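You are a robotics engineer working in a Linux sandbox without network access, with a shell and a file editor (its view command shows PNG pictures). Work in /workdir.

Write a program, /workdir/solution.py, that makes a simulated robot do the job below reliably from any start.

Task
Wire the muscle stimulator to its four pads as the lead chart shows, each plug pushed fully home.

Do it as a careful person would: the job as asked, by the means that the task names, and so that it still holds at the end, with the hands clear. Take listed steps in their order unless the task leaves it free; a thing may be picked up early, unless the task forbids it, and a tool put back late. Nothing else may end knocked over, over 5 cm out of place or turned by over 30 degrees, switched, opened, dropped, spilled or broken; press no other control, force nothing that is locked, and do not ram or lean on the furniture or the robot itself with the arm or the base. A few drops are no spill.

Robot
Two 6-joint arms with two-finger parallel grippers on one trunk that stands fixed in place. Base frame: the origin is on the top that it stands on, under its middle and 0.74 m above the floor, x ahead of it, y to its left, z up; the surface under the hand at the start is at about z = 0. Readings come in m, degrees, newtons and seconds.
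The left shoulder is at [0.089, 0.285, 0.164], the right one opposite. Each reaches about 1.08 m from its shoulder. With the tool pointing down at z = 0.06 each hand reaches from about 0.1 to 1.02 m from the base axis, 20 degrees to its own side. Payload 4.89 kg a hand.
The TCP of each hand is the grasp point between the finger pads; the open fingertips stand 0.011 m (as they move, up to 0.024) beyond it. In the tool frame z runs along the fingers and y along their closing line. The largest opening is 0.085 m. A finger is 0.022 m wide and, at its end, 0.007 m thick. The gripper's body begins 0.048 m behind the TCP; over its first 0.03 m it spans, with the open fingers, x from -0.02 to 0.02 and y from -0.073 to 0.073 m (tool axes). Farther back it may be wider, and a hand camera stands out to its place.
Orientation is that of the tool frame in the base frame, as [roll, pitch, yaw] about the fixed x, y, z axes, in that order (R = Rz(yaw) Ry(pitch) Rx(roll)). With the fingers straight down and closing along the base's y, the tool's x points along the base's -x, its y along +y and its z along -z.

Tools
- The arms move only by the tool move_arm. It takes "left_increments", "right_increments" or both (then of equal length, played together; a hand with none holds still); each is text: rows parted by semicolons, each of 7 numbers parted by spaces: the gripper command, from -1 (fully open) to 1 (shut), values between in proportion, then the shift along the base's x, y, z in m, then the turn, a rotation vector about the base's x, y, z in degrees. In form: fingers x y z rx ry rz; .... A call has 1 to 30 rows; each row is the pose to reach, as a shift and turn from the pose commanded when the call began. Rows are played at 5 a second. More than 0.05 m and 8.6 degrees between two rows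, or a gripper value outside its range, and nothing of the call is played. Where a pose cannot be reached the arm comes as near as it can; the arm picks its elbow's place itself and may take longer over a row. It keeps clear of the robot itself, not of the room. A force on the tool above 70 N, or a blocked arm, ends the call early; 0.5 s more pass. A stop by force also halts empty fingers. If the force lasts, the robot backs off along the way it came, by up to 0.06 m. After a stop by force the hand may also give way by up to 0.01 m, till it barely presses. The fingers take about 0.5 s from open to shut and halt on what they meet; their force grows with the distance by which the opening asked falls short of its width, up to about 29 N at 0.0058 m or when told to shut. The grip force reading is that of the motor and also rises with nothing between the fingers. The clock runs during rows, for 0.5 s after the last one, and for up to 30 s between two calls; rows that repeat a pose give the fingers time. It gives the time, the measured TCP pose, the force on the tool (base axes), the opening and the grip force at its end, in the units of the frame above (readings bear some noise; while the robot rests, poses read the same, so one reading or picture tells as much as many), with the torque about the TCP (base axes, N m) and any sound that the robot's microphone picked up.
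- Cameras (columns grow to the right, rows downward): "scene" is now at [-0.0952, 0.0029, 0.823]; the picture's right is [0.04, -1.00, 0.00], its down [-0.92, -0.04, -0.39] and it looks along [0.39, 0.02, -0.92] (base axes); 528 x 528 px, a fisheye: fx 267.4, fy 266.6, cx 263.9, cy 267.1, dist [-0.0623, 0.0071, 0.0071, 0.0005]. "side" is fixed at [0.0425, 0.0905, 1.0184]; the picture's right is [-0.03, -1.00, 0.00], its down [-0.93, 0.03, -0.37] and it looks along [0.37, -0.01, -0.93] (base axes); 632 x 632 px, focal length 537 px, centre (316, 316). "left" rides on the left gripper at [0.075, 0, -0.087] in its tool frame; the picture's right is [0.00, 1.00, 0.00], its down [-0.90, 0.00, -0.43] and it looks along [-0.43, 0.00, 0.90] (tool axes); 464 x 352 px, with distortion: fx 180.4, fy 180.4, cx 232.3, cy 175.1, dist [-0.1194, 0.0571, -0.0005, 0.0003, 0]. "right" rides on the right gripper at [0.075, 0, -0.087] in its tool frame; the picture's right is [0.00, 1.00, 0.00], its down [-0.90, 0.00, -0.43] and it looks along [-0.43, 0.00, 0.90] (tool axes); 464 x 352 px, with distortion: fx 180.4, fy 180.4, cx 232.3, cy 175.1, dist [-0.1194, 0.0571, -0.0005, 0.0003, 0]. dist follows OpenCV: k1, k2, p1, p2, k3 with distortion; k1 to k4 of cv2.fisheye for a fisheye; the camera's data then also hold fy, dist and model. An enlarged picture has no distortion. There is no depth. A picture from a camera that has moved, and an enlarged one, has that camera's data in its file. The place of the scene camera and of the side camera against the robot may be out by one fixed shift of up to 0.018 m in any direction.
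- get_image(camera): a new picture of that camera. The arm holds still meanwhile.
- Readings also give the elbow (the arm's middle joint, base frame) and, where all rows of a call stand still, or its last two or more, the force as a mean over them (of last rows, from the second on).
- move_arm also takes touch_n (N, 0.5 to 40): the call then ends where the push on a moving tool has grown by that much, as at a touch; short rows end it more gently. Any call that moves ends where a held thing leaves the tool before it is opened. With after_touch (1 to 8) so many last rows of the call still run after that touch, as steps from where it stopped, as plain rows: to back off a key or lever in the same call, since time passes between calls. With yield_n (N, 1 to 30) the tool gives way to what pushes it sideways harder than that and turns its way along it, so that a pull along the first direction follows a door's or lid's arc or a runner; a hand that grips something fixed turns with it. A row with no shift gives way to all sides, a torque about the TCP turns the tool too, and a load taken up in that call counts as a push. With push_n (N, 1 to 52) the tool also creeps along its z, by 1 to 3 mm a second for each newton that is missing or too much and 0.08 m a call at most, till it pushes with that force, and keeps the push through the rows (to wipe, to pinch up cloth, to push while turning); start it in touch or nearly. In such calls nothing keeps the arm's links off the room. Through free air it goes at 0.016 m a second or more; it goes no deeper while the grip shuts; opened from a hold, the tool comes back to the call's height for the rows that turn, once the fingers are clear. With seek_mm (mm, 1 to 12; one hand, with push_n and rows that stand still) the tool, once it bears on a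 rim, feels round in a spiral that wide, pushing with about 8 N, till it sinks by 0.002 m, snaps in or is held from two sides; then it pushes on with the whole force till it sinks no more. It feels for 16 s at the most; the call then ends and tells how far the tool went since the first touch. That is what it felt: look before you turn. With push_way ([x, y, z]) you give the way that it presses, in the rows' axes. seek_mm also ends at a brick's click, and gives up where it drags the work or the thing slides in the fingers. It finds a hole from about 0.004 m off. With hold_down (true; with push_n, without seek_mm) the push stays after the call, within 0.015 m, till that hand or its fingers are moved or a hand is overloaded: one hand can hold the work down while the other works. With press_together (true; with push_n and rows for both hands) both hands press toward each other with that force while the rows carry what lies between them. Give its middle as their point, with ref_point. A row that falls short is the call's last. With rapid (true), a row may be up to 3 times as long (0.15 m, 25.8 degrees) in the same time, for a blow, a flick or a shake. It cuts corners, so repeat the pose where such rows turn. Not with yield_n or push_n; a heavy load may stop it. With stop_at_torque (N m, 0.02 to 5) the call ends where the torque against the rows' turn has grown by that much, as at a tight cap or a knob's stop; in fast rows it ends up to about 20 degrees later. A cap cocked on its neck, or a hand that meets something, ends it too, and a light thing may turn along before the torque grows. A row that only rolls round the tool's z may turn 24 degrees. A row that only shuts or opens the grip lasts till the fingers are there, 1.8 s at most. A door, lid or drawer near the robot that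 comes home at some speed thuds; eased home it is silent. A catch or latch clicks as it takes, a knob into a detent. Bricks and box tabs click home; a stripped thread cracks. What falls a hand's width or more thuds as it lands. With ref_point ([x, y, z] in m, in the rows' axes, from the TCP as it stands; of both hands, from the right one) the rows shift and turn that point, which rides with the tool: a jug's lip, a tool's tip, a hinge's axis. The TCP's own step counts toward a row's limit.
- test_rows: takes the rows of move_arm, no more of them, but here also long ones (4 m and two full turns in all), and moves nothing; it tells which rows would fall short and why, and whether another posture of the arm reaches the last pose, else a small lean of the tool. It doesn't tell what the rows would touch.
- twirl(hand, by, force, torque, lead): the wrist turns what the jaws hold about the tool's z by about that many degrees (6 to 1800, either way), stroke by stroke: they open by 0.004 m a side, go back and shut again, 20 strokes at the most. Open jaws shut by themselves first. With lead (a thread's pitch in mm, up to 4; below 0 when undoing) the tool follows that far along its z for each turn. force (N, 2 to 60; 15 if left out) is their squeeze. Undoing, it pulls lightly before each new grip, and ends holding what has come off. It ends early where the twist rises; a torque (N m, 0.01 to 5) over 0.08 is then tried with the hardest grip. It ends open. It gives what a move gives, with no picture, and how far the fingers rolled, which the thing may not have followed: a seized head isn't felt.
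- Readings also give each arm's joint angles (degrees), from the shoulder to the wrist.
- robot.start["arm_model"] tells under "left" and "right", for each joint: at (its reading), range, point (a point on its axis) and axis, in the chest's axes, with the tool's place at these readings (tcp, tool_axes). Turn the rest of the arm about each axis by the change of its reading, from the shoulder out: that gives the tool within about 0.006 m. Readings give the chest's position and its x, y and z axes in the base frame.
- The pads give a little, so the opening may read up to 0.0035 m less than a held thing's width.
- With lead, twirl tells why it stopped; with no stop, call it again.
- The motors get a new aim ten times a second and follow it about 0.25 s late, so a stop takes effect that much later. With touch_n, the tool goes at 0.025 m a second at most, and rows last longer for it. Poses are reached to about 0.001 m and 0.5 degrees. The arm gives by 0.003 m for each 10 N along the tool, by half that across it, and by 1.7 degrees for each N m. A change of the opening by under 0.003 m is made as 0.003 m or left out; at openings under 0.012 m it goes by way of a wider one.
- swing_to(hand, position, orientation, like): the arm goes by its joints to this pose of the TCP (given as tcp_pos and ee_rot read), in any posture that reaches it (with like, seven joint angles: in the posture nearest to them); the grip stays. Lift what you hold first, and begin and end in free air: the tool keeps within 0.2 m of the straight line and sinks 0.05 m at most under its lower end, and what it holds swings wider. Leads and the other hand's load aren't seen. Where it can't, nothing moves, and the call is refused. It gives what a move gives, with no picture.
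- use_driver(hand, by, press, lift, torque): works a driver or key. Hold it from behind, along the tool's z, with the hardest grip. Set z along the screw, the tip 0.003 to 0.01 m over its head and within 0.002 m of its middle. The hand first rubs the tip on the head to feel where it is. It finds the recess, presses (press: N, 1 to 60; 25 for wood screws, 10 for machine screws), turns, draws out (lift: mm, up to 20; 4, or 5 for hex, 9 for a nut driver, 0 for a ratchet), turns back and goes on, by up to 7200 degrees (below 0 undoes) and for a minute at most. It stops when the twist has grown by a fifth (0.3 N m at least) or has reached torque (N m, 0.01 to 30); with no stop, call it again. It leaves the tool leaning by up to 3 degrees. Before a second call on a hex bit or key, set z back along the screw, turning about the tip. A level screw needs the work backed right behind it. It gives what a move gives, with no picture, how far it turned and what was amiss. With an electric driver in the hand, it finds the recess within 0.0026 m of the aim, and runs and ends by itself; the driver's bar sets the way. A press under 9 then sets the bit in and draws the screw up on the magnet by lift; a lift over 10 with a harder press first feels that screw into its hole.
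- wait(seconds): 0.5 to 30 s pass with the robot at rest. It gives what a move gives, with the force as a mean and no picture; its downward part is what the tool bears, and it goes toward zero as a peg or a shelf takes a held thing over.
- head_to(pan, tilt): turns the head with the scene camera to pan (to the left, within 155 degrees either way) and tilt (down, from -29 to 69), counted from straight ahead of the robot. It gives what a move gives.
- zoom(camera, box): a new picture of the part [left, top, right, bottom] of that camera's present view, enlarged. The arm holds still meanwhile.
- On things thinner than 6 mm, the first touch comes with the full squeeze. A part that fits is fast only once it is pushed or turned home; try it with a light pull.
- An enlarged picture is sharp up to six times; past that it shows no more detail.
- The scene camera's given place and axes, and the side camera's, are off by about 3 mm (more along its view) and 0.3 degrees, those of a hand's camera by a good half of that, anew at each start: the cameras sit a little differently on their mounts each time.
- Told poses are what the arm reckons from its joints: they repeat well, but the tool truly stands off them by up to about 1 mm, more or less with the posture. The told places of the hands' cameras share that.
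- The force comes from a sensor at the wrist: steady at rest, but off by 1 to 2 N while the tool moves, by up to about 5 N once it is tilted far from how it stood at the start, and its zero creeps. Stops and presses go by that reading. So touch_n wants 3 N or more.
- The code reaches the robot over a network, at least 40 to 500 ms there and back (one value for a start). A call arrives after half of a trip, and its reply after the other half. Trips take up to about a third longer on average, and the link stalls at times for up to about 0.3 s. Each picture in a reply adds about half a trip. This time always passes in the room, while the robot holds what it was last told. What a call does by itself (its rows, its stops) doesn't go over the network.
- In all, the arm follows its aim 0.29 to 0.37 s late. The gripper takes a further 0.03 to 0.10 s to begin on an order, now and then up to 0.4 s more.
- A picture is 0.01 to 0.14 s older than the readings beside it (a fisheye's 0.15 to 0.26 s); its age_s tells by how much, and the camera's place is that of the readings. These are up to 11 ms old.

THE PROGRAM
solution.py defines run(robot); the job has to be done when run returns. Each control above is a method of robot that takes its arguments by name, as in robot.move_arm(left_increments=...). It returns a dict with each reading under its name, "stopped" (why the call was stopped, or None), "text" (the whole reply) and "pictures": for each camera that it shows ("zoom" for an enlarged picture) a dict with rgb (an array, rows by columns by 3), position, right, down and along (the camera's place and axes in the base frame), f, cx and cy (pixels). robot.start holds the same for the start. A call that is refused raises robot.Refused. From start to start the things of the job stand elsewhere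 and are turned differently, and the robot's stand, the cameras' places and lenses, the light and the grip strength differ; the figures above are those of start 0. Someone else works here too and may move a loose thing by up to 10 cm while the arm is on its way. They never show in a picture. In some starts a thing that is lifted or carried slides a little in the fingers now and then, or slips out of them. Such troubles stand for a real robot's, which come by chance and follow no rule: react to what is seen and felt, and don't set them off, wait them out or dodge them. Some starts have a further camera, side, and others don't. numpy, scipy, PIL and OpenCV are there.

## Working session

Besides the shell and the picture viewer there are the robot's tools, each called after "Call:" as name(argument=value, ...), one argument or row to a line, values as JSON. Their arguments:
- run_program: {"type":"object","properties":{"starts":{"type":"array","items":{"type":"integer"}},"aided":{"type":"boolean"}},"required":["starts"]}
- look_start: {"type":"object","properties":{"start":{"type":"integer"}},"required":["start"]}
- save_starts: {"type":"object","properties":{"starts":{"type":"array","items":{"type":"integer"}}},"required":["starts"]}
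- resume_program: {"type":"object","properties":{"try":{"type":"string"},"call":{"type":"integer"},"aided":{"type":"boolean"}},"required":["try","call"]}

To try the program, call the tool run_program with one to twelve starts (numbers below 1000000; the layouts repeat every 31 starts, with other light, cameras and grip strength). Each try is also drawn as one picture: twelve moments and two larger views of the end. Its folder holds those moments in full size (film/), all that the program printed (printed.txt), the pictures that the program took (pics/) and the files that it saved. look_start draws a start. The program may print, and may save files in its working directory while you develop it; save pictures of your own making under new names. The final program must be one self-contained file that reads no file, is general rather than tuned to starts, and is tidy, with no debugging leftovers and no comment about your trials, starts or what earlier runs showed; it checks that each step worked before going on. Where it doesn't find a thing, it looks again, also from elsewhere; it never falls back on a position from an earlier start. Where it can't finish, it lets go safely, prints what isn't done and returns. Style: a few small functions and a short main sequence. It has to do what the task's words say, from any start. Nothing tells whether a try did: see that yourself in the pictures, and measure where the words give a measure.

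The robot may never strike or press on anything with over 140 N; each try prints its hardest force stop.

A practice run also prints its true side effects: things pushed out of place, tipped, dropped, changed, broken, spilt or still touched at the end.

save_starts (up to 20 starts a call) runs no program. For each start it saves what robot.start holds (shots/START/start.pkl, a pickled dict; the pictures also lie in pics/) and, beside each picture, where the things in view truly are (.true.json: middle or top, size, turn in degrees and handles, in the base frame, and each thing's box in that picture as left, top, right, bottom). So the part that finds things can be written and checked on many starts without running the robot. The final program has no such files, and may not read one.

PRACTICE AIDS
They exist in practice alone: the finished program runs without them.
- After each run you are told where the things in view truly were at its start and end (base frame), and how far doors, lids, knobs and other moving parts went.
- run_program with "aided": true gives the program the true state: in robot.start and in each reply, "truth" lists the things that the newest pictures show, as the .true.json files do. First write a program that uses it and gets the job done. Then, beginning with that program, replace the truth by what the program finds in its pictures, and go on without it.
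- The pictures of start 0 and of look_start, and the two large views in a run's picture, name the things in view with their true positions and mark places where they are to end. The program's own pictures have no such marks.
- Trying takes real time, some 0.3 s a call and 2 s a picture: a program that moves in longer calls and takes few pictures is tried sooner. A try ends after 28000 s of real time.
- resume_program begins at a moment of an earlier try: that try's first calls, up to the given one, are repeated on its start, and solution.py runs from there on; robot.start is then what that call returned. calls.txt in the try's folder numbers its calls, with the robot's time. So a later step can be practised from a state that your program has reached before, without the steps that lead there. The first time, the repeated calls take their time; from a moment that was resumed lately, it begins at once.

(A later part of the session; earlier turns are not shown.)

```bash
cd /workdir && cat src/p0_head.py src/p1_vision.py
```

```text
"""Wire the muscle stimulator to its four pads as the lead chart shows.

The head camera surveys the table and reads the chart. The right hand seats each lead's plugs,
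first in the pad, then in the output, aiming with its own camera. A lead that it cannot take
where it lies is carried by its cord to a free place first. Lengths are in m, angles in degrees.
"""
from contextlib import suppress
from dataclasses import dataclass, field
from itertools import islice, product

import cv2
import numpy as np
from scipy import ndimage
from scipy.optimize import least_squares, linear_sum_assignment
from scipy.sparse.csgraph import dijkstra
from scipy.spatial import cKDTree
from scipy.spatial.distance import cdist
from scipy.spatial.transform import Rotation

X, Y, UP = np.eye(3)

HUES = {'red': -30, 'blue': 113, 'yellow': -80, 'green': -163}
CHROMA = {'red': 0.8, 'blue': 0.75, 'yellow': 0.9, 'green': 0.47}
GLYPHS = {'A': '01110 01110 01010 01010 11011 11111 11011', 'B': '11110 11011 11011 11110 11011 11011 11111',
          'C': '01110 11011 11010 11000 11000 11011 01110', 'D': '11110 11011 11011 11011 11011 11011 11110'}

PIN, BODY, PLUG_RADIUS, FILLET, CORD = 0.014, 0.0282, 0.006, 0.001, 0.5
SLEEVE, SLEEVE_RADII = 0.01, (0.004, 0.0028)
BOARD, BOARD_TOP = (-0.075, 0.075, -0.11, 0.11), 0.008
DISC_RADIUS, DISC_TOP, HOLE_RADIUS = 0.0289, 0.01, 0.0023
PADS = np.array([[u, v, 0.028] for u in (0.037, -0.037) for v in (0.045, -0.045)])
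CASE, CASE_TOP = (-0.055, 0.055, -0.1, 0.1), 0.074
LABEL, DISPLAY = (-0.02, 0.0435, -0.0878, 0.0878), (-0.0136, 0.0152, -0.0002, 0.08)
SOCKETS = np.array([[-0.055, v, 0.036] for v in (0.066, 0.022, -0.022, -0.066)])
HOME = 0.002
THINGS = {'pad': 'pad board', 'output': 'muscle stimulator'}
SHAPES = {'pad': (BOARD, BOARD_TOP), 'output': (CASE, CASE_TOP)}


class Trouble(Exception):
    """A step did not work."""


# ---------------------------------------------------------------- geometry

def unit(v):
    return v / np.linalg.norm(v, axis=-1, keepdims=True)


def turn(axis, degrees):
    return Rotation.from_rotvec(np.asarray(axis) * degrees, degrees=True).as_matrix()


def angle_of(R):
    return np.degrees(np.arccos(np.clip((np.trace(R) - 1) / 2, -1, 1)))


def heading(degrees):
    return turn(UP, degrees)[:, 0]


def tilted(pose):
    return turn(UP, pose[3]) @ turn([*pose[4:], 0, 0, 0][:3], 1)


def placed(pose, points):
    """Base-frame places of points of a thing whose pose is (x, y, z, yaw), or that with roll and pitch."""
    return np.asarray(points) @ tilted(pose).T + pose[:3]


def grid(low, high, step):
    """Points (x, y) of a rectangle, x along the rows."""
    return np.stack(np.meshgrid(*(np.arange(a, b + step / 2, step) for a, b in zip(low, high)), indexing='ij'), -1)


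def at_height(xy, z):
    return np.concatenate([xy, np.full(np.shape(xy)[:-1] + (1,), z)], -1)


def inside(u, v, box):
    return (u > box[0]) & (u < box[1]) & (v > box[2]) & (v < box[3])


# ---------------------------------------------------------------- pictures

def project(pic, points):
    """Pixels of base-frame points; the slight distortion of a hand camera is left out."""
    p = np.asarray(points) - pic['position']
    ray = np.stack([p @ pic['right'], p @ pic['down']], -1) / np.maximum(p @ pic['along'], 1e-4)[..., None]
    if pic.get('model') == 'fisheye':
        r = np.linalg.norm(ray, axis=-1, keepdims=True) + 1e-9
        ray *= np.arctan(r) * np.polyval([*pic['dist'][::-1], 1], np.arctan(r) ** 2) / r
    return ray * pic['f'] + [pic['cx'], pic['cy']]


def sample(image, pixels):
    return cv2.remap(np.float32(image), np.float32(pixels), None, cv2.INTER_LINEAR, borderMode=cv2.BORDER_REPLICATE)


def log_colours(pic):
    """The picture in logarithms, with its exposure and colour cast taken out."""
    rgb = np.float32(pic['rgb'])
    white = np.median(rgb[rgb.sum(-1) >= np.median(rgb.sum(-1))], 0)
    return np.log((rgb / (white + 1) + 0.08) / 1.08)


def top_view(pics, points):
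    """The colours that the pictures show at a grid of points; neutral where none shows them."""
    total, weights = 0, 1e-6
    for pic in pics:
        pixels = project(pic, points)
        margin = np.minimum(pixels, np.array(pic['rgb'].shape[1::-1]) - 1 - pixels).min(-1, keepdims=True)
        weight = np.clip(margin / 25, 0, 1) * (pic['f'] / 500) ** 4
        total, weights = total + weight * sample(log_colours(pic), pixels), weights + weight
    return np.float32(total / weights)


def tint(log, colour):
    """About 1 where the picture has this lead's colour, 0 where it is grey or of another colour."""
    red, green, blue = np.moveaxis(log, -1, 0)
    chroma = (red - green + 1.155j * (blue - (red + green) / 2)) * np.exp(-1j * np.radians(HUES[colour]))
    return np.float32(np.maximum(chroma.real - 2.5 * np.maximum(abs(chroma.imag) - 0.15 * chroma.real, 0), 0)
                      / CHROMA[colour])


def disc(diameter, step):
    return cv2.getStructuringElement(cv2.MORPH_ELLIPSE, (int(diameter / step) | 1,) * 2)


def contrast(log, step):
    """Local contrast, limited so that print under glare counts as much as any."""
    grey = cv2.GaussianBlur(log[..., 0], (0, 0), 0.001 / step)
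    return np.tanh((grey - cv2.GaussianBlur(grey, (0, 0), 0.004 / step)) / 0.04)


def balanced(*zones):
    """A template from (zone, weight) pairs: the weighted sum of the image's means over the zones."""
    return sum(weight * zone / zone.sum() for zone, weight in zones)


def plug_template(u, v):
    half = BODY / 2
    return balanced((inside(u, v, (-half, half, -0.005, 0.005)), 0.8),
                    (inside(u, v, (-half - 0.016, -half, -0.002, 0.002)), 0.2),
                    (inside(u, abs(v), (-half, half, 0.007, 0.011)), -0.5),
                    (inside(u, abs(v), (-half - 0.01, -half - 0.001, 0.0045, 0.008)), -0.25),
                    (inside(u, v, (half + 0.001, half + 0.009, -0.006, 0.006)), -0.5))


def cord_template(u, v):
    return balanced((inside(u, v, (-0.01, 0.01, -0.0014, 0.0014)), 1),
                    (inside(u, abs(v), (-0.012, 0.012, 0.004, 0.009)), -2.5))


def board_template(u, v):
    r = np.hypot(abs(u) - PADS[0, 0], abs(v) - PADS[0, 1]) - DISC_RADIUS
    return balanced(((r > 0) & (r < 0.006), 0.5), ((r < 0) & (r > -0.006), -0.5))


def case_template(u, v):
    def rim(box, near, far):
        grow = np.array([-1, 1, -1, 1])
        return inside(u, v, box + far * grow) & ~inside(u, v, box + near * grow)
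    return sum(balanced((rim(box, -0.004, 0), weight), (rim(box, 0, 0.004), -weight))
               for box, weight in ((CASE, 0.15), (LABEL, -0.2), (DISPLAY, 0.15)))


def match(image, step, template, reach, yaws, slant=(0, 0)):
    """For each pixel, the best score of the template over these turns, and that turn.

    A round thing looks wider from the side; slant is how far the line of sight runs for each metre that it falls.
    """
    offsets, scores = grid([-round(reach / step) * step] * 2, [round(reach / step) * step] * 2, step), []
    for yaw in yaws:
        along, across = turn(UP, yaw)[:2, :2].T
        kernel = template(offsets @ along, offsets @ across / np.hypot(1, across @ slant))
        scores.append(cv2.filter2D(np.float32(image), -1, np.float32(kernel), borderType=cv2.BORDER_CONSTANT))
    return np.max(scores, 0), np.asarray(yaws)[np.argmax(scores, 0)]


def peaks(score, yaw, xy, least, apart):
    """Poses (x, y, 0, yaw) at the score's peaks, the best first."""
    score, found = score.copy(), []
    while score.max() > least:
        best = np.unravel_index(score.argmax(), score.shape)
        found.append(np.array([*xy[best], 0, yaw[best]]))
        score[np.linalg.norm(xy - xy[best], axis=-1) < apart] = 0
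    return found


def find_flat(pics, end, low, high, yaws, least):
    """Pose of the thing that takes this end of the leads, within a rectangle, or None."""
    template, z = (board_template, BOARD_TOP) if end == 'pad' else (case_template, CASE_TOP)
    step = 0.002
    xy = grid(np.subtract(low, 0.1), np.add(high, 0.1), step)
    score, yaw = match(contrast(top_view(pics, at_height(xy, z)), step), step, template, 0.11, yaws)
    DEBUG.append((end, round(score.max(), 2)))
    return next(iter(peaks(score, yaw, xy, least, 9)), None)


def lead_mask(log, colour, step):
    """Soft mask of a colour, cut at half of its local strength so that shade and blur do not matter."""
    strength = cv2.morphologyEx(tint(log, colour), cv2.MORPH_CLOSE, disc(0.003, step))
    nearby = cv2.dilate(strength, disc(0.009, step))
    mask = np.clip((strength / np.maximum(nearby, 0.45) - 0.35) / 0.3, 0, 1) * (nearby > 0.38)
    bulky = cv2.morphologyEx(np.uint8(strength > 0.25), cv2.MORPH_OPEN, disc(0.032, step))
    return mask * (1 - cv2.dilate(bulky, disc(0.012, step)))


def find_plugs(mask, xy, step, yaws, slant=(0, 0)):
    """Poses of the plugs that lie in a mask: the middle of the body, and the way the pin points."""
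    thick = cv2.morphologyEx(mask, cv2.MORPH_OPEN, disc(0.007 * np.hypot(1, np.hypot(*slant)), step))
    score, yaw = match((mask + thick) / 2, step, plug_template, 0.033, yaws, slant)
    return peaks(score * (score == cv2.dilate(score, disc(0.02, step))), yaw, xy, 0.6, 0.01)


def find_cord(mask, xy, step, yaws, apart):
    """Poses along a cord, wherever it runs with none of its own colour close by."""
    score, yaw = match(mask, step, cord_template, 0.016, yaws)
    return peaks(score, yaw, xy, 0.4, apart)


# ---------------------------------------------------------------- reading

def read_letters(patches):
    """The letters A to D, one in each of four grey patches."""
    models = [np.float32([list(row) for row in rows.split()]) for rows in GLYPHS.values()]
    likeness = np.zeros((4, 4))
    for row, patch in zip(likeness, patches):
        parts, _ = ndimage.label(patch < np.mean(np.percentile(patch, [8, 92])))
        sizes = np.bincount(parts.ravel(), minlength=2)[1:]
        if sizes.max():
            letter = parts == sizes.argmax() + 1
            letter = cv2.resize(np.float32(letter[ndimage.find_objects(np.uint8(letter))[0]]), (5, 7),
                                interpolation=cv2.INTER_AREA)
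            row[:] = [1 - abs(letter - model).mean() for model in models]
    rows, order = linear_sum_assignment(-likeness)
    DEBUG.append(likeness.round(2))
    if np.sort(likeness[rows, order])[1] < 0.7:
        raise Trouble('the letters are not legible')
    return [list(GLYPHS)[k] for k in order]


def find_bars(pic):
    """The chart's coloured bars from the top down, each as (colour, left end, right end) in pixels."""
    log, choices = log_colours(pic), []
    for colour in HUES:
        parts, _ = ndimage.label(tint(log, colour) > 0.4)
        choices.append([])
        for part in np.flatnonzero(np.bincount(parts.ravel())[1:] > 100) + 1:
            pixels = np.argwhere(parts == part)[:, ::-1]
            middle = pixels.mean(0)
            _, spread, (way, _) = np.linalg.svd(pixels - middle, full_matrices=False)
            if spread[1] < 0.12 * spread[0] and abs(way[0]) > 0.6:
                along = (pixels - middle) @ way * np.sign(way[0])
                choices[-1].append((colour, *(middle + way * np.sign(way[0]) * t for t in (along.min(), along.max()))))
    for bars in product(*choices):
        left, right = np.array([bar[1:] for bar in bars]).swapaxes(0, 1)
        length = np.linalg.norm(right - left, axis=1).mean()
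        if np.ptp(right - left, axis=0).max() < 0.25 * length and np.ptp(left, axis=0).max() < 0.8 * length:
            return sorted(bars, key=lambda bar: bar[2][1])
    raise Trouble('the lead chart is not in view')


def chart_sheet(bars):
    """The map from (share of a bar's length, line) on the chart to pixels."""
    ends = [(side, row) for row in range(4) for side in (0, 1)]
    return cv2.findHomography(np.float32(ends), np.float32([end for bar in bars for end in bar[1:]]))[0]


def read_chart(pic):
    """(colour, pad letter) for the outputs 1 to 4."""
    bars = find_bars(pic)
    sheet = chart_sheet(bars)
    spots = np.stack(np.meshgrid(np.linspace(1.03, 1.21, 36), np.linspace(-0.5, 0.5, 48)), -1)
    grey = log_colours(pic).max(-1)
    letters = read_letters([sample(grey, cv2.perspectiveTransform(spots + [0, row], sheet)) for row in range(4)])
    return [(bar[0], letter) for bar, letter in zip(bars, letters)]


def read_pads(pic, board):
    """The letter beside each of the board's pads."""
    spots = -grid((-0.02, -0.013), (0.02, 0.013), 0.0005)
    return read_letters([top_view([pic], placed(board, at_height(spots + [u, 2.03 * v], BOARD_TOP))).max(-1)
                         for u, v, _ in PADS])


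# ---------------------------------------------------------------- fitting outlines

def fit_edges(pic, image, outline, guess, spread, reaches, least):
    """Adjust the parameters of an outline till it lies on the image's edges; also gives the share that does.

    outline(p) gives points on the edges, and for each a step toward the side where the image is higher.
    """
    p, image = np.array(guess, float), cv2.GaussianBlur(np.float32(image), (0, 0), 0.8)
    for reach in reaches:
        points, uphill = outline(p)
        pixels = project(pic, points)
        along = project(pic, points + 1e-4 * uphill[:, 1]) - pixels
        normal = unit(along[:, ::-1] * [1, -1])
        normal *= np.sign(((project(pic, points + 1e-4 * uphill[:, 0]) - pixels) * normal).sum(1))[:, None]
        offsets = np.arange(-reach - 1, reach + 1.1, 0.25)
        profile = sample(image, pixels[:, None] + offsets[:, None] * normal[:, None])
        slope, offsets = (profile[:, 8:] - profile[:, :-8]) / 2, offsets[4:-4]
        steep = slope.max(1, keepdims=True)
        weight = np.maximum(slope - 0.6 * steep, 0) * (abs(offsets - offsets[slope.argmax(1), None]) < 3) + 1e-12
        edge = (weight * offsets).sum(1) / weight.sum(1)
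        shown = ((pixels > 3) & (pixels < np.array(image.shape[::-1]) - 4)).all(1)
        used = shown & (steep[:, 0] > least) & (abs(edge) < reach - 0.5)

        def misses(q):
            return (((project(pic, outline(q)[0]) - pixels) * normal).sum(1) - edge)[used] / max(reach / 6, 0.5)

        def costs(q):
            miss = misses(q)
            return np.r_[np.sign(miss) * np.sqrt(np.log1p(miss ** 2)), (q - guess) / spread]
        p = least_squares(costs, p, x_scale=spread, xtol=1e-4, ftol=1e-4).x
    return p, (abs(misses(p)) < 2).sum() / max(shown.sum(), 40)


def ring(middle, radius, count):
    """A level circle's points, with the outward and the running direction at each."""
    out = np.array([heading(a) for a in np.linspace(0, 360, count, endpoint=False)])
    return middle + radius * out, np.stack([out, np.cross(UP, out)], 1)


def frame_edges(box, z, sign):
    """A level rectangle's points, with the outward (or inward) and the running direction at each."""
    corners = np.array([[box[0], box[2], z], [box[1], box[2], z], [box[1], box[3], z], [box[0], box[3], z]])
    sides = [(np.linspace(a, b, 24)[2:-2], unit(b - a)) for a, b in zip(corners, np.roll(corners, -1, 0))]
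    return (np.vstack([points for points, _ in sides]),
            np.vstack([np.tile([sign * np.cross(way, UP), way], (20, 1, 1)) for _, way in sides]))


def joined(parts):
    return tuple(np.concatenate(part) for part in zip(*parts))


def flat_edges(end, eye):
    """The sharp edges of the board or the stimulator seen from a point, all in its own frame."""
    if end == 'output':
        return joined([frame_edges(LABEL, CASE_TOP, 1), frame_edges(DISPLAY, CASE_TOP, -1)])
    points, steps = joined([ring([*pad[:2], DISC_TOP], DISC_RADIUS, 40) for pad in PADS])
    points[((eye - points) * steps[:, 0]).sum(1) > 0, 2] = BOARD_TOP
    return joined([(points, steps)] + [ring(pad, HOLE_RADIUS, 16) for pad in PADS])


def fit_flat(pic, end, pose):
    """Exact pose (x, y, z, yaw, roll, pitch) of the board or the stimulator in a picture."""
    points, steps = flat_edges(end, (pic['position'] - pose[:3]) @ turn(UP, pose[3]))
    fitted, share = fit_edges(pic, np.exp(log_colours(pic)[..., 0]), lambda p: (placed(p, points), steps @ tilted(p).T),
                              np.r_[pose[:4], 0, 0], np.array([0.01, 0.01, 0.003, 5, 0.3, 0.3]), (12, 6, 3, 3), 0.01)
    DEBUG.append(('flat', round(share, 2), fitted))
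    if share < 0.3:
        raise Trouble(f'the {THINGS[end]} is not where it should be')
    return fitted


def plug_axes(axis, toward):
    """Columns: the way of the pin, the side, and the way across that lies nearest to the given one."""
    side = unit(np.cross(toward, axis))
    return np.c_[axis, side, np.cross(axis, side)]


def plug_edges(eye, middle, axis, swell):
    """The outline of a plug seen from a point: the sides of its body and its sleeve, and the body's rims."""
    _, side, facing = plug_axes(axis, eye - middle).T
    profile = np.vstack([np.linspace((BODY / 2 - 0.001, PLUG_RADIUS), (0.002 - BODY / 2, PLUG_RADIUS), 16),
                         np.linspace((-BODY / 2, SLEEVE_RADII[0]), (-BODY / 2 - SLEEVE, SLEEVE_RADII[1]), 12)[5:-1]])
    along, radius, parts = profile[:, :1], profile[:, 1:], []
    grazing = radius / ((eye - middle) @ facing)
    for hand in (side, -side):
        out = grazing * facing + np.sqrt(1 - grazing ** 2) * hand
        parts.append((middle + along * axis + (radius + swell) * out, [[-normal, axis] for normal in out]))
        for way, fillet, angles in ((axis, 0, range(26, 66, 3)), (-axis, FILLET, range(52, 74, 2))):
            half = -facing if (eye - middle) @ way > BODY / 2 else facing
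            cos, sin = np.cos(np.radians(angles))[:, None], np.sin(np.radians(angles))[:, None]
            core = middle + (BODY / 2 - fillet) * way + (PLUG_RADIUS - fillet) * (cos * half + sin * hand)
            normal = unit(np.cross(cos * hand - sin * half, eye - core))
            normal *= np.sign(normal @ way)[:, None]
            parts.append((core + (fillet + swell) * normal, np.stack([-normal, cos * hand - sin * half], 1)))
    return joined(parts)


def chroma(pic, colour):
    """How much of this colour the picture has, in a measure that blur leaves edges in place in."""
    red, green, blue = np.moveaxis(np.exp(log_colours(pic)), -1, 0)
    amount = ((red - green + 1.155j * (blue - (red + green) / 2)) * np.exp(-1j * np.radians(HUES[colour]))).real
    return amount / np.percentile(amount, 98)


def fit_plug(pic, colour, middle, axis, spread):
    """Exact middle and axis of a plug; spread is how far it may be off: along, aside, in depth, pitch and heading."""
    axes = plug_axes(axis, pic['position'] - middle)

    def pose(p):
        return middle + axes @ p[:3], turn(axes[:, 1:] @ p[3:5], 1) @ axis
    fitted, share = fit_edges(pic, chroma(pic, colour), lambda p: plug_edges(pic['position'], *pose(p), p[5]),
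                              np.zeros(6), np.r_[spread, 0.0001], (24, 10, 4, 3), 0.02)
    DEBUG.append(('plug', round(float(share), 2), fitted * [1e3, 1e3, 1e3, 1, 1, 1e3]))
    if share < 0.35:
        raise Trouble(f'the {colour} plug is not where it should be')
    return pose(fitted)


def seat_gap(pic, colour, hole, way):
    """How far the plug in a hole stands out from home, or None if no plug of this colour is seen there."""
    _, side, facing = plug_axes(way, pic['position'] - hole).T
    step, flank = 0.00025, 0.0046
    out = np.arange(-0.03, 0.07, step)
    lines = hole - out[:, None] * way + np.array([[-flank], [flank]])[..., None] * side
    log = sample(log_colours(pic), project(pic, lines))
    hidden = np.clip(np.max([tint(log, other) for other in HUES if other != colour], 0) / 0.3 - 0.5, 0, 1)
    seen = 1.02 - ndimage.maximum_filter1d(hidden, 9)
    flanks, seen = (np.clip(tint(log, colour) / 0.6, 0, 1) * seen).sum(0), seen.sum(0)
    slant = abs((pic['position'] - hole) @ way / ((pic['position'] - hole) @ facing))
    half, gaps = BODY / 2 + slant * np.sqrt(PLUG_RADIUS ** 2 - flank ** 2), np.arange(-0.003, PIN, step)
    beyond = abs(out - BODY / 2 - gaps[:, None]) - half
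    zones = (beyond < 0, 0.5), (abs(beyond + 0.002) < 0.002, 0.5), (abs(beyond - 0.002) < 0.002, -1)
    scores = sum(weight * (zone @ flanks) / (zone @ seen) for zone, weight in zones)
    DEBUG.append(('seat', colour, round(float(scores.max()), 2), round(float(gaps[scores.argmax()] * 1e3), 1), round(float(scores[gaps < 0.0012].max()), 2)))
    best = np.argmax(scores + 0.13 * (gaps < HOME - 0.0007))
    return gaps[best] if scores.max() > 0.33 + 14 * max(gaps[best], 0) else None


def cord_beside(pic, middle, axis, colours, sides):
    """Whether a cord of one of these colours runs beside a lying lead, between these distances from it."""
    step = 0.0003
    u, v = np.moveaxis(grid((-0.02, -sides[1]), (0.02, sides[1]), step), -1, 0)
    view = top_view([pic], middle + u[..., None] * unit(axis * [1, 1, 0]) + v[..., None] * unit(np.cross(UP, axis)))
    return ((np.max([tint(view, colour) for colour in colours], 0) > 0.4) & (abs(v) >= sides[0])).sum() * step ** 2 > 1.2e-5


def finger_middle(pic, pose, opening):
    """Where along the tool's y, close to the TCP, the picture shows the middle between the two pads."""
    step, reach = 0.00005, 0.0008
    y, z = np.meshgrid(np.arange(-1, 1 + 1e-6, step / (opening / 2 + 0.009 + reach)) * (opening / 2 + 0.009 + reach),
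                       np.linspace(-0.008, 0.018, 27))
    faces = sample(log_colours(pic).mean(-1), project(pic, pose[0] + np.dstack([0 * y + PAD_HALF, y, z]) @ pose[1].T))
    edges = np.sqrt(abs(ndimage.gaussian_filter1d(faces.mean(0), 3, order=1)))
    edges -= ndimage.gaussian_filter1d(edges, 20)
    shifts = np.arange(-round(reach / step), round(reach / step) + 1)
    pad = np.arange(round((opening / 2 - 0.0003) / step), round((opening / 2 + 0.0085) / step))
    middles = len(edges) // 2 + shifts[:, None]
    return shifts[(edges[middles + pad] * edges[middles - pad]).sum(1).argmax()] * step


DEBUG = []
```

```bash
cd /workdir && cat src/p2_arm.py src/p3_scene.py
```

```text
# ---------------------------------------------------------------- the arms

SHOULDER, UPPER_ARM, FOREARM, SIDESTEP, WRIST, TOOL = np.array([0.06, -0.42, 0.164]), 0.425, 0.392, 0.134, 0.1, 0.242
MIRROR = {'right': np.array([1, 1, 1]), 'left': np.array([1, -1, 1])}
LIMITS = np.array([[-160, 160], [-85, 100], [12, 163], [-58, 265], [15, 165], [-168, 168]])
OTHER = {'right': 'left', 'left': 'right'}
PARK = np.array([80, -15, 45, 30, 90, 0])
FINGERTIP, PAD_HALF = 0.0235, 0.011
LENS_PLACE, LENS_AXES = np.array([0.075, 0, -0.087]), np.array([[0, -0.9, -0.43], [1, 0, 0], [0, -0.43, 0.9]])
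# Balls (x, y, z, radius) that cover the nearly shut hand and its camera, in the tool frame.
HAND_BALLS = np.array([(x, side * y, z, r) for side in (1, -1) for x, y, z, r in (
    (0.006, 0.017, 0.018, 0.005), (-0.006, 0.017, 0.018, 0.005), (0, 0.014, 0.005, 0.01), (0, 0.019, -0.01, 0.012),
    (0, 0.03, -0.03, 0.016), (0, 0.038, -0.05, 0.018), (0, 0.048, -0.07, 0.019))] + [
    (0.081, 0, -0.1, 0.026), (0.05, 0, -0.125, 0.02), (-0.016, 0, -0.06, 0.02), (0, 0, -0.1, 0.04), (0, 0, -0.14, 0.04),
    (0, 0, -0.19, 0.042)])
FINGER_BALLS = HAND_BALLS[:, 2] > 0


def ball_chain(start, end, radius, count):
    return np.c_[np.linspace(start, end, count), np.full(count, radius)]


POST_BALLS = np.vstack([ball_chain([0, 0, 0.02], [-0.1, 0, 0.8], 0.03, 20), [[0.035, 0, 0.085, 0.03]]])


def forward(hand, q):
    """The TCP pose at these joint angles, and balls covering the arm's outer links and its base."""
    pan, lift, elbow, pitch, swing, roll = np.radians(q)
    out, side = np.array([np.cos(pan), np.sin(pan), 0]), np.array([-np.sin(pan), np.cos(pan), 0])
    joint = SHOULDER + UPPER_ARM * (np.sin(lift) * out + np.cos(lift) * UP)
    wrist = joint + FOREARM * (np.sin(lift + elbow) * out + np.cos(lift + elbow) * UP)
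    slope = lift + elbow - pitch
    ahead, below = np.cos(slope) * out - np.sin(slope) * UP, -np.sin(slope) * out - np.cos(slope) * UP
    flange = wrist + SIDESTEP * side + WRIST * ahead
    z = np.sin(swing) * below + np.cos(swing) * side
    x = -np.cos(roll) * ahead - np.sin(roll) * np.cross(z, ahead)
    links = np.vstack([ball_chain(flange, flange - WRIST * ahead, 0.045, 3),
                       ball_chain(wrist + 0.07 * side, wrist - 0.013 * side, 0.045, 3),
                       ball_chain(wrist, joint, 0.045, 8), ball_chain(joint, joint + 0.147 * side, (0.058, 0.07, 0.097), 3),
                       ball_chain(joint + 0.138 * side, SHOULDER + 0.138 * side, 0.052, 8)[1:-1]])
    base = np.vstack([ball_chain(SHOULDER * [1, 1, 0], SHOULDER - 0.1 * UP, 0.075, 2),
                      ball_chain(SHOULDER - 0.06 * UP, SHOULDER + 0.02 * UP, 0.06, 3),
                      ball_chain(SHOULDER + 0.05 * side, SHOULDER + 0.136 * side, 0.058, 4)])
    m = MIRROR[hand]
    R = np.c_[x * m, np.cross(z * m, x * m), z * m]
    return ((flange + TOOL * z) * m, R), links * np.r_[m, 1], base * np.r_[m, 1]


def hand_balls(pose):
    return np.c_[HAND_BALLS[:, :3] @ pose[1].T + pose[0], HAND_BALLS[:, 3]]


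def arm_balls(hand, q):
    pose, links, base = forward(hand, q)
    return np.vstack([hand_balls(pose), links, base + [0, 0, 0, 0.003]])


def strictly(gap):
    """A gap that the robot itself keeps, where falling short counts for much more."""
    return np.minimum(gap, 6 * gap)


def arms_apart(ours, theirs):
    """The room between one arm's balls and each set of the other's; the hands may come closer than the links."""
    gaps = cdist(theirs.reshape(-1, 4)[:, :3], ours[:, :3]).reshape(-1, len(ours), len(ours)) - theirs[..., 3:] - ours[:, 3]
    gaps[:, :len(HAND_BALLS), :len(HAND_BALLS)] += 0.016
    return strictly(gaps.min((1, 2)) - 0.028)


def gaps_between(ours, theirs):
    """For each of our balls, the gap to the nearest of theirs."""
    return (cdist(ours[:, :3], theirs[:, :3]) - theirs[:, 3]).min(1) - ours[:, 3]


def inverse(hand, pose):
    """Joint angles for a TCP pose, elbow up, or None."""
    p, x, z = (v * MIRROR[hand] for v in (pose[0], pose[1][:, 0], pose[1][:, 2]))
    flange = p - TOOL * z - SHOULDER
    if np.hypot(*flange[:2]) <= SIDESTEP:
        return None
    pan = np.arctan2(flange[1], flange[0]) - np.arcsin(SIDESTEP / np.hypot(*flange[:2]))
    out, side = np.array([np.cos(pan), np.sin(pan), 0]), np.array([-np.sin(pan), np.cos(pan), 0])
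    slope = np.arctan2(-z @ out, -z[2])
    ahead = np.cos(slope) * out - np.sin(slope) * UP
    wrist = flange - SIDESTEP * side - WRIST * ahead
    cosine = (wrist @ wrist - UPPER_ARM ** 2 - FOREARM ** 2) / (2 * UPPER_ARM * FOREARM)
    if abs(cosine) > 1:
        return None
    elbow = np.arccos(cosine)
    lift = np.arctan2(wrist @ out, wrist[2]) - np.arctan2(FOREARM * np.sin(elbow), UPPER_ARM + FOREARM * cosine)
    q = np.degrees([pan, lift, elbow, lift + elbow - slope, np.arccos(np.clip(z @ side, -1, 1)),
                    np.arctan2(-x @ np.cross(z, ahead), -x @ ahead)])
    return q if ((q > LIMITS[:, 0]) & (q < LIMITS[:, 1])).all() else None


def spin(hand, pose):
    """How far the joints have turned the hand about the vertical at a pose."""
    q = inverse(hand, pose)
    return 0 if q is None else q[0] - q[5]


def shifted(pose, by):
    return pose[0] + by, pose[1]


def between(a, b, share):
    turning = Rotation.from_matrix(b[1] @ a[1].T).as_rotvec(degrees=True)
    return a[0] + share * (b[0] - a[0]), turn(turning, share) @ a[1]


def rows_apart(a, b, step):
    return max(np.linalg.norm(a[0] - b[0]) / step, angle_of(a[1] @ b[1].T) / 7)


def straight(start, end, step):
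    """Poses along a straight line, one for each row."""
    count = max(1, int(np.ceil(rows_apart(start, end, step))))
    return [between(start, end, k / count) for k in range(1, count + 1)]


def swung(hand, start, end, step):
    """Poses on the way from one set of joint angles to another, one for each row."""
    probe = [forward(hand, q)[0] for q in np.linspace(start, end, 13)]
    count = int(np.ceil(12.5 * max(rows_apart(a, b, step) for a, b in zip(probe, probe[1:]))))
    return [forward(hand, q)[0] for q in np.linspace(start, end, count + 1)[1:]]


class Arm:
    """One arm, with its latest readings, balls that cover it and the pose that it was last told."""

    def __init__(self, robot, hand):
        self.robot, self.hand = robot, hand
        self.read(robot.start)
        self.told, self.opening, self.bracing = self.pose, min(self.width, 0.085), False
        self.taken_at, self.anchor = None, None

    def read(self, reply):
        def value(name):
            return np.array(reply[f'{self.hand}_{name}'])
        self.pose = value('tcp_pos'), Rotation.from_euler('xyz', value('ee_rot'), degrees=True).as_matrix()
        self.q, self.width, self.force = np.delete(value('joint angles'), 2), value('width'), value('wrist_force')
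        self.stopped = reply['stopped']
        self.balls = arm_balls(self.hand, self.q)

    def play(self, poses, at_once=20, **options):
        """Go through these poses, so many in each call; False if the arm was stopped or fell short."""
        for first in range(0, len(poses), at_once):
            part, start = poses[first:first + at_once], self.told
            rows = [[1 - self.opening / 0.0425, *(p - start[0]),
                     *Rotation.from_matrix(R @ start[1].T).as_rotvec(degrees=True)] for p, R in part]
            text = '; '.join(' '.join(f'{number:.5f}' for number in row) for row in rows)
            try:
                self.read(self.robot.move_arm(**{f'{self.hand}_increments': text}, **options))
            except self.robot.Refused as refusal:
                raise Trouble(f'a move of the {self.hand} arm was refused: {refusal}') from refusal
            load, (p, R) = np.linalg.norm(self.force), part[-1]
            if self.stopped or np.linalg.norm(self.pose[0] - p) > 0.003 + 0.0004 * load \
                    or angle_of(self.pose[1] @ R.T) > 3 + 0.1 * load:
                self.told = self.pose
                return False
            self.told = between(part[-1], self.pose, 0.25 if load < 2.5 else 0)
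        return True

    def follow(self, poses, **options):
        if not self.play(poses, **options):
            raise Trouble(f'the {self.hand} arm did not get there: {self.stopped}')

    def go(self, pose, step=0.04, **options):
        self.follow(straight(self.told, pose, step), **options)

    def grip(self, opening):
        self.opening = opening
        self.play([self.told])

    def take(self, anchor):
        """Shut the fingers on a lead whose other end is plugged in at this anchor, if any."""
        self.taken_at, self.anchor = self.pose, anchor
        self.grip(0)

    def look(self, at=None, zoom=1.0):
        """An undistorted picture from the hand camera: all of its view, or enlarged round a point."""
        lens, (p, R) = self.robot.start['pictures'][self.hand], self.pose
        size = np.array(lens['rgb'].shape[1::-1])
        middle = size / 2
        if at is not None:
            ray = (R.T @ (at - p) - LENS_PLACE) @ LENS_AXES
            middle = np.clip(lens['f'] * ray[:2] / ray[2] + middle, size / zoom / 2, size - size / zoom / 2)
        box = np.r_[middle - size / zoom / 2, middle + size / zoom / 2]
        return self.robot.zoom(camera=self.hand, box=np.round(box).astype(int).tolist())['pictures']['zoom']


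# ---------------------------------------------------------------- the scene

@dataclass
class Lead:
    """A line of the chart. Each end ('pad', 'output') that was put in is noted with how it was held, and its gap."""
    colour: str
    output: int
    letter: str
    pad: int
    seated: dict = field(default_factory=dict)
    gaps: dict = field(default_factory=dict)
    setbacks: list = field(default_factory=list)
    grips_tried: list = field(default_factory=list)
    braces_tried: list = field(default_factory=list)
    snags: int = 0
    tugs: int = 0
    moved: bool = False

    def undone(self):
        return [end for end in THINGS if self.gaps.get(end, PIN) > HOME]


@dataclass
class Scene:
    """What the head camera shows. Marks are the points of the table that have a lead's colour."""
    eye: np.ndarray
    arms: dict
    leads: list
    poses: dict
    first: 'Scene' = None
    wall: float = 9.0
    clutter: np.ndarray = None
    marks: dict = field(default_factory=dict)
    cords: dict = field(default_factory=dict)
    plugs: dict = field(default_factory=dict)
    obstacles: list = field(default_factory=list)
    braces: dict = field(default_factory=dict)

    def hole(self, lead, end):
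        """Where this end of the lead belongs, and the way that it goes in."""
        pose = self.poses[end]
        if end == 'pad':
            return placed(pose, PADS[lead.pad]), -UP
        return placed(pose, SOCKETS[lead.output]), heading(pose[3])

    def first_end(self, lead, xy):
        """The end to be wired next, of a lead whose loose plugs lie here: of two, the one whose thing is nearer."""
        loose = [end for end in THINGS if end not in lead.seated]
        return min(loose, key=lambda end: abs(self.poses[end][1] - xy[1]))

    def seated_body(self, lead, end, length):
        hole, way = self.hole(lead, end)
        return hole - np.linspace(0.004, length, 8)[:, None] * way

    def anchor(self, lead):
        """Where the cord leaves the seated plug of a half-wired lead; None for any other lead."""
        return self.seated_body(lead, *lead.seated, BODY + SLEEVE)[-1] if len(lead.seated) == 1 else None

    def shadow(self, points):
        """The points of the table that these points hide from the head camera."""
        return (self.eye + (points - self.eye) * self.eye[2] / (self.eye[2] - points[..., 2:]))[..., :2]

    def cover(self, end):
        """The points of the table that the board or the stimulator stands on or hides."""
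        box, top = SHAPES[end]
        return self.shadow(np.vstack([footprint(self.poses[end], box, z) for z in np.linspace(0, top, 5)]))

    def map_obstacles(self):
        """List what stands on the table, each as the points that it covers and its height."""
        board, case = self.poses['pad'], self.poses['output']
        found = [(self.clutter, 0.2), (footprint(case, CASE), CASE_TOP), (footprint(board, BOARD), BOARD_TOP),
                 (np.vstack([ring(pad, 0.012, 12)[0] for pad in placed(board, PADS)]), PADS[0, 2])]
        for lead in self.leads:
            for end in lead.seated:
                body = self.seated_body(lead, end, 0.045)
                found.append((np.vstack([ring(point, PLUG_RADIUS, 6)[0] for point in body]), body[-1, 2] + PLUG_RADIUS))
        self.obstacles = [(cKDTree(points[:, :2]), top) for points, top in found if len(points)]
        self.braces = {}

    def gap_to(self, balls):
        """The least gap between these balls and what stands on the table."""
        return min((np.hypot(tree.query(balls[:, :2])[0], np.maximum(balls[:, 2] - top, 0)) - balls[:, 3]).min()
                   for tree, top in self.obstacles)


def footprint(pose, box, z=0):
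    return placed(pose, at_height(grid(box[::2], box[1::2], 0.005), z).reshape(-1, 3))


def distance_to(xy, points, most=1.0):
    """How far each of the places xy lies from the nearest of the points, on the table."""
    if not len(points):
        return np.full(np.shape(xy)[:-1], most)
    tree = cKDTree(np.asarray(points)[:, :2])
    return np.minimum(tree.query(np.asarray(xy)[..., :2], distance_upper_bound=most)[0], most)


def near(xy, points, distance):
    return distance_to(xy, points, distance) < distance


class Head:
    """The camera on the robot's head."""

    def __init__(self, robot):
        self.robot, self.lens, self.chart, self.first = robot, None, None, None
        self.shift, self.calibrated = np.zeros(3), False

    def corrected(self, pic):
        return dict(pic, position=pic['position'] + self.shift)

    def correct(self, shift):
        """Take the camera to stand off its told place by this shift, and forget what was surveyed before."""
        self.shift, self.first = shift, None
        self.lens, self.chart = self.corrected(self.lens), self.corrected(self.chart)

    def aim(self, pan):
        self.robot.head_to(pan=pan, tilt=67)
        self.lens = self.corrected(self.robot.get_image(camera='scene')['pictures']['scene'])

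    def look(self, points):
        """An undistorted picture that takes in these points."""
        pixels = project(self.lens, points)
        middle, half = (pixels.min(0) + pixels.max(0)) / 2, np.ptp(pixels, axis=0).max() / 2
        box = np.clip([middle - half, middle + half], 0, self.lens['rgb'].shape[1::-1]).ravel()
        return self.corrected(self.robot.zoom(camera='scene', box=np.round(box).astype(int).tolist())['pictures']['zoom'])

    def look_over(self, xs, ys):
        return self.look([[x, y, 0] for x in np.linspace(*xs, 3) for y in np.linspace(*ys, 3)])

    def behind_chart(self, xy):
        """Which places on the table the chart hides."""
        sheet = np.linalg.inv(chart_sheet(find_bars(self.chart)))
        spots = cv2.perspectiveTransform(project(self.chart, at_height(xy, 0)), sheet)
        return inside(spots[..., 0], spots[..., 1], (-0.3, 1.3, -2.5, 3.6))


def find_wall(view, xy):
    """The y of the dark crease at the foot of a wall to the left, if there is one."""
    profile = np.median(view[xy[:, 0, 0] > 0.25].mean(-1), 0)
    dip = (ndimage.gaussian_filter1d(profile, 12) - ndimage.gaussian_filter1d(profile, 2)) * (xy[0, :, 1] > 0.5)
    return xy[0, dip.argmax(), 1] if dip.max() > 0.1 else 9.0


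def large_parts(mask, gap, area, step):
    """The parts of a mask, joined over this gap, that cover at least this area."""
    parts, _ = ndimage.label(cv2.dilate(np.uint8(mask), disc(gap, step)))
    return (np.bincount(parts.ravel(), mask.ravel())[parts] * step ** 2 > area) & (parts > 0)


def long_parts(mask, gap, length, step):
    """The parts of a mask, joined over this gap, that reach over at least this length."""
    parts, _ = ndimage.label(cv2.dilate(np.uint8(mask), disc(gap, step)))
    spans = [np.hypot(*(np.array(parts[box].shape) * step - gap)) for box in ndimage.find_objects(parts)]
    return np.array([0, *spans])[parts] > length


def find_clutter(view, step, known):
    """Mask of whatever else stands on the table, with all that it hides."""
    edges = (ndimage.gaussian_gradient_magnitude(view.mean(-1), 0.002 / step) > 15 * step) & ~known
    edges &= large_parts(edges, 0.012, 0.0006, step)
    border = int(0.05 / step)
    closed = cv2.morphologyEx(np.pad(np.uint8(edges), border), cv2.MORPH_CLOSE, disc(0.06, step))
    closed[-border:] = closed[:, :border] = 1
    filled = ndimage.binary_fill_holes(closed)[border:-border, border:-border]
    return filled & large_parts(filled, step, 0.003, step)


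def find_flats(pics):
    """Poses of the board, which takes the leads' pad ends, and of the stimulator."""
    yaws = range(-45, 46, 3)
    poses = {'pad': find_flat(pics, 'pad', (0.1, -0.3), (0.55, 0.6), yaws, 0.45),
             'output': find_flat(pics, 'output', (0.2, -0.1), (0.5, 0.7), yaws, 0.35)}
    if any(pose is None for pose in poses.values()):
        raise Trouble('the pad board or the stimulator is not in view')
    return poses


def find_leads(scene, masks, xy, step):
    """Note the marks, the cord and the loose plugs of each lead, each spot with the height of what it lies on."""
    board = scene.shadow(footprint(scene.poses['pad'], BOARD, BOARD_TOP))
    for colour, mask in masks.items():
        mask = mask * long_parts(mask > 0.5, 0.009, 0.044, step)
        scene.marks[colour], scene.cords[colour], scene.plugs[colour] = xy[mask > 0.5], [], []
        lead = next(lead for lead in scene.leads if lead.colour == colour)
        if len(scene.marks[colour]):
            crop = ndimage.find_objects(cv2.dilate(np.uint8(mask > 0.5), disc(0.02, step)))[0]
            seated = [spot for end in lead.seated for spot in scene.shadow(scene.seated_body(lead, end, 0.05))]
            cord = find_cord(mask[crop], xy[crop], step, range(0, 180, 10), 0.015)
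            slant = (scene.marks[colour].mean(0) - scene.eye[:2]) / scene.eye[2]
            plugs = find_plugs(mask[crop], xy[crop], step, range(0, 360, 10), slant)
            scene.cords[colour] = [spot for spot in cord if not near(spot, seated, 0.05) and not near(spot, plugs, 0.03)]
            scene.plugs[colour] = [plug for plug in plugs if not near(plug, seated, 0.02)][:2 - len(lead.seated)]
            for spot in scene.cords[colour] + scene.plugs[colour]:
                spot[2] = BOARD_TOP * near(spot, board, 0.004)


def check_seats(head, scene, end):
    """Measure how deep the plugs at this end sit; those that are gone count as loose again."""
    pose, box = scene.poses[end], BOARD if end == 'pad' else (-0.12, 0.06, -0.11, 0.11)
    pic = head.look(footprint(pose, box, 0.04))
    scene.poses[end] = fit_flat(pic, end, pose)
    for lead in scene.leads:
        if end in lead.seated:
            lead.gaps[end] = seat_gap(pic, lead.colour, *scene.hole(lead, end))
            if lead.gaps[end] is None:
                del lead.gaps[end], lead.seated[end]
    scene.poses[end] = pose


def survey(head, arms, leads):
    """Find everything on the table; both arms have to be parked."""
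    pics = [head.look_over((0.02, 0.66), (y - 0.24, y + 0.24)) for y in (-0.24, 0.22, 0.7)]
    scene, step = Scene(pics[0]['position'], arms, leads, find_flats(pics)), 0.0015
    for end in THINGS:
        if any(end in lead.seated for lead in leads):
            check_seats(head, scene, end)
    xy = grid((0.0, -0.5), (0.66, 1.0), step)
    view = top_view(pics, at_height(xy, 0.004))
    scene.wall = find_wall(view, xy)
    bases = near(xy, scene.shadow(np.vstack([forward(hand, PARK)[2][:, :3] for hand in MIRROR])), 0.11)
    post = near(xy, scene.shadow(POST_BALLS[[0, 1, 2, -1], :3]), 0.07)
    label = near(xy, scene.shadow(footprint(scene.poses['output'], LABEL, CASE_TOP)), 0.008)
    things = near(xy, np.vstack([scene.cover(end) for end in THINGS]), 0.025)
    masks = {colour: lead_mask(view, colour, step) * ~label for colour in HUES}
    masks['blue'] *= ~near(xy, scene.shadow(np.vstack([forward(hand, PARK)[2][3:, :3] for hand in MIRROR])), 0.085)
    coloured = cv2.dilate(np.uint8(sum(masks.values()) > 0.5), disc(0.022, step)) > 0
    clutter = head.behind_chart(xy) | find_clutter(
        view, step, bases | post | things | coloured | (xy[..., 1] > scene.wall - 0.03))
    scene.clutter = xy[::4, ::4][clutter[::4, ::4]]
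    scene.first = head.first = head.first or scene
    scene.clutter = np.unique(np.vstack([scene.clutter, scene.first.clutter]), axis=0)
    find_leads(scene, {colour: mask * ~clutter * (xy[..., 1] < scene.wall + 0.01) for colour, mask in masks.items()},
               xy, step)
    scene.map_obstacles()
    return scene


def look_at_chart(head):
    """An enlarged picture of the lead chart."""
    for y in (0.15, -0.1, 0.4, -0.35):
        wide = head.look_over((0.45, 0.9), (y - 0.28, y + 0.28))
        with suppress(Trouble):
            corners = np.float32([[[-0.4, -2.5], [1.4, -2.5], [-0.4, 4], [1.4, 4]]])
            pixels = cv2.perspectiveTransform(corners, chart_sheet(find_bars(wide)))[0] - [wide['cx'], wide['cy']]
            return head.look(wide['position'] + wide['along'] * wide['f'] + pixels @ [wide['right'], wide['down']])
    raise Trouble('the lead chart is not in view')


def read_wiring(head):
    """The leads as the chart lists them, each with its output and its pad."""
    head.chart = look_at_chart(head)
    board = find_flats([head.look_over((0.02, 0.66), (y - 0.24, y + 0.24)) for y in (-0.1, 0.35)])['pad']
    letters = read_pads(head.look(footprint(board, 1.15 * np.array(BOARD))), board)
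    return [Lead(colour, output, letter, letters.index(letter))
            for output, (colour, letter) in enumerate(read_chart(head.chart))]


# ---------------------------------------------------------------- keeping clear

def clearance(scene, hand, pose, alone=False):
    """The least gap, at this pose, between the arm and the scene, itself and (unless alone) the other arm."""
    q = inverse(hand, pose)
    if q is None:
        return -1
    (_, links, base), tool = forward(hand, q), hand_balls(pose)
    balls = np.vstack([tool, links])
    own = min(gaps_between(balls[:len(tool) + 6], base).min() - 0.032, gaps_between(tool, links[8:]).min() - 0.03,
              (LIMITS[2, 1] - 4.3 - q[2]) / 200)
    gaps = [strictly(own), scene.wall - 0.005 - (balls[:, 1] + balls[:, 3]).max(), scene.gap_to(balls),
            np.subtract(*np.vstack([tool[~FINGER_BALLS], links])[:, 2:].T).min() + 0.01,
            gaps_between(balls, POST_BALLS).min()]
    if not alone:
        gaps.append(arms_apart(np.vstack([balls, base]), scene.arms[OTHER[hand]].balls)[0])
    return min(gaps)


def room(scene, hand, *poses):
    return min(clearance(scene, hand, pose) for pose in poses)


def best_of(options, gap_of, enough=0.015, least=0.002):
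    """Of (cost, option) pairs, the option with the most room for its cost; None if none has room."""
    best, score = None, -np.inf
    for cost, option in sorted(options, key=lambda pair: pair[0]):
        if enough - cost <= score:
            break
        gap = min(gap_of(option), enough)
        if gap > least and gap - cost > score:
            best, score = option, gap - cost
    return best


def ways(arm, stops):
    """(cost, joint angles) of ways through these stops: direct, raised or swung out at the ends, or round by the front."""
    for detours in product([(0, 0), (0, 10), (0, 20), (0, 35), (15, 5), (30, 15)], repeat=2):
        first, last = (q - [out, rise, 0, rise / 2, 0, 0] for q, (out, rise) in zip((stops[0], stops[-1]), detours))
        yield np.sum(detours) / 4000, [stops[0], first, *stops[1:-1], last, stops[-1]]
    ends = [forward(arm.hand, q)[0] for q in (stops[0], stops[-1])]
    for *p, (_, R) in product((0.25, 0.37, 0.5), (-0.3, -0.15, 0, 0.15), (0.2, 0.3, 0.42), ends):
        hub = np.array(p) * MIRROR[arm.hand]
        if (q := inverse(arm.hand, (hub, R))) is not None:
            yield sum(np.linalg.norm(hub - end[0]) for end in ends) / 70, [stops[0], q, stops[-1]]


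def travel(arm, scene, goal, via=(), step=0.045, least=-0.005):
    """Swing the arm to a pose by the shortest way that passes everything and leaves a held lead's cord slack."""
    stops = [inverse(arm.hand, pose) for pose in (arm.told, *via, goal)]
    stops[0] = arm.q if stops[0] is None else stops[0]
    if any(q is None for q in stops):
        raise Trouble(f'that is out of the {arm.hand} arm\'s reach')

    def path(corners):
        return [pose for a, b in zip(corners, corners[1:]) for pose in swung(arm.hand, a, b, step)] or [goal]

    def gap(corners):
        least_gap, floor = 1, min(arm.told[0][2], goal[0][2]) - 0.04
        for pose in path(corners):
            if least_gap > least and min(np.linalg.norm(pose[0] - end[0]) for end in (arm.told, goal)) > 0.03:
                slack = 1 if arm.anchor is None else CORD - np.linalg.norm(pose[0] - arm.anchor)
                least_gap = min(least_gap, clearance(scene, arm.hand, pose), pose[0][2] - floor, slack)
        return least_gap
    corners = best_of(ways(arm, stops), gap, 0.02, least)
    if corners is None:
        raise Trouble(f'the {arm.hand} arm has no clear way there')
    arm.follow(path(corners))


def park(arm, scene):
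    travel(arm, scene, forward(arm.hand, PARK)[0], least=-9)
```

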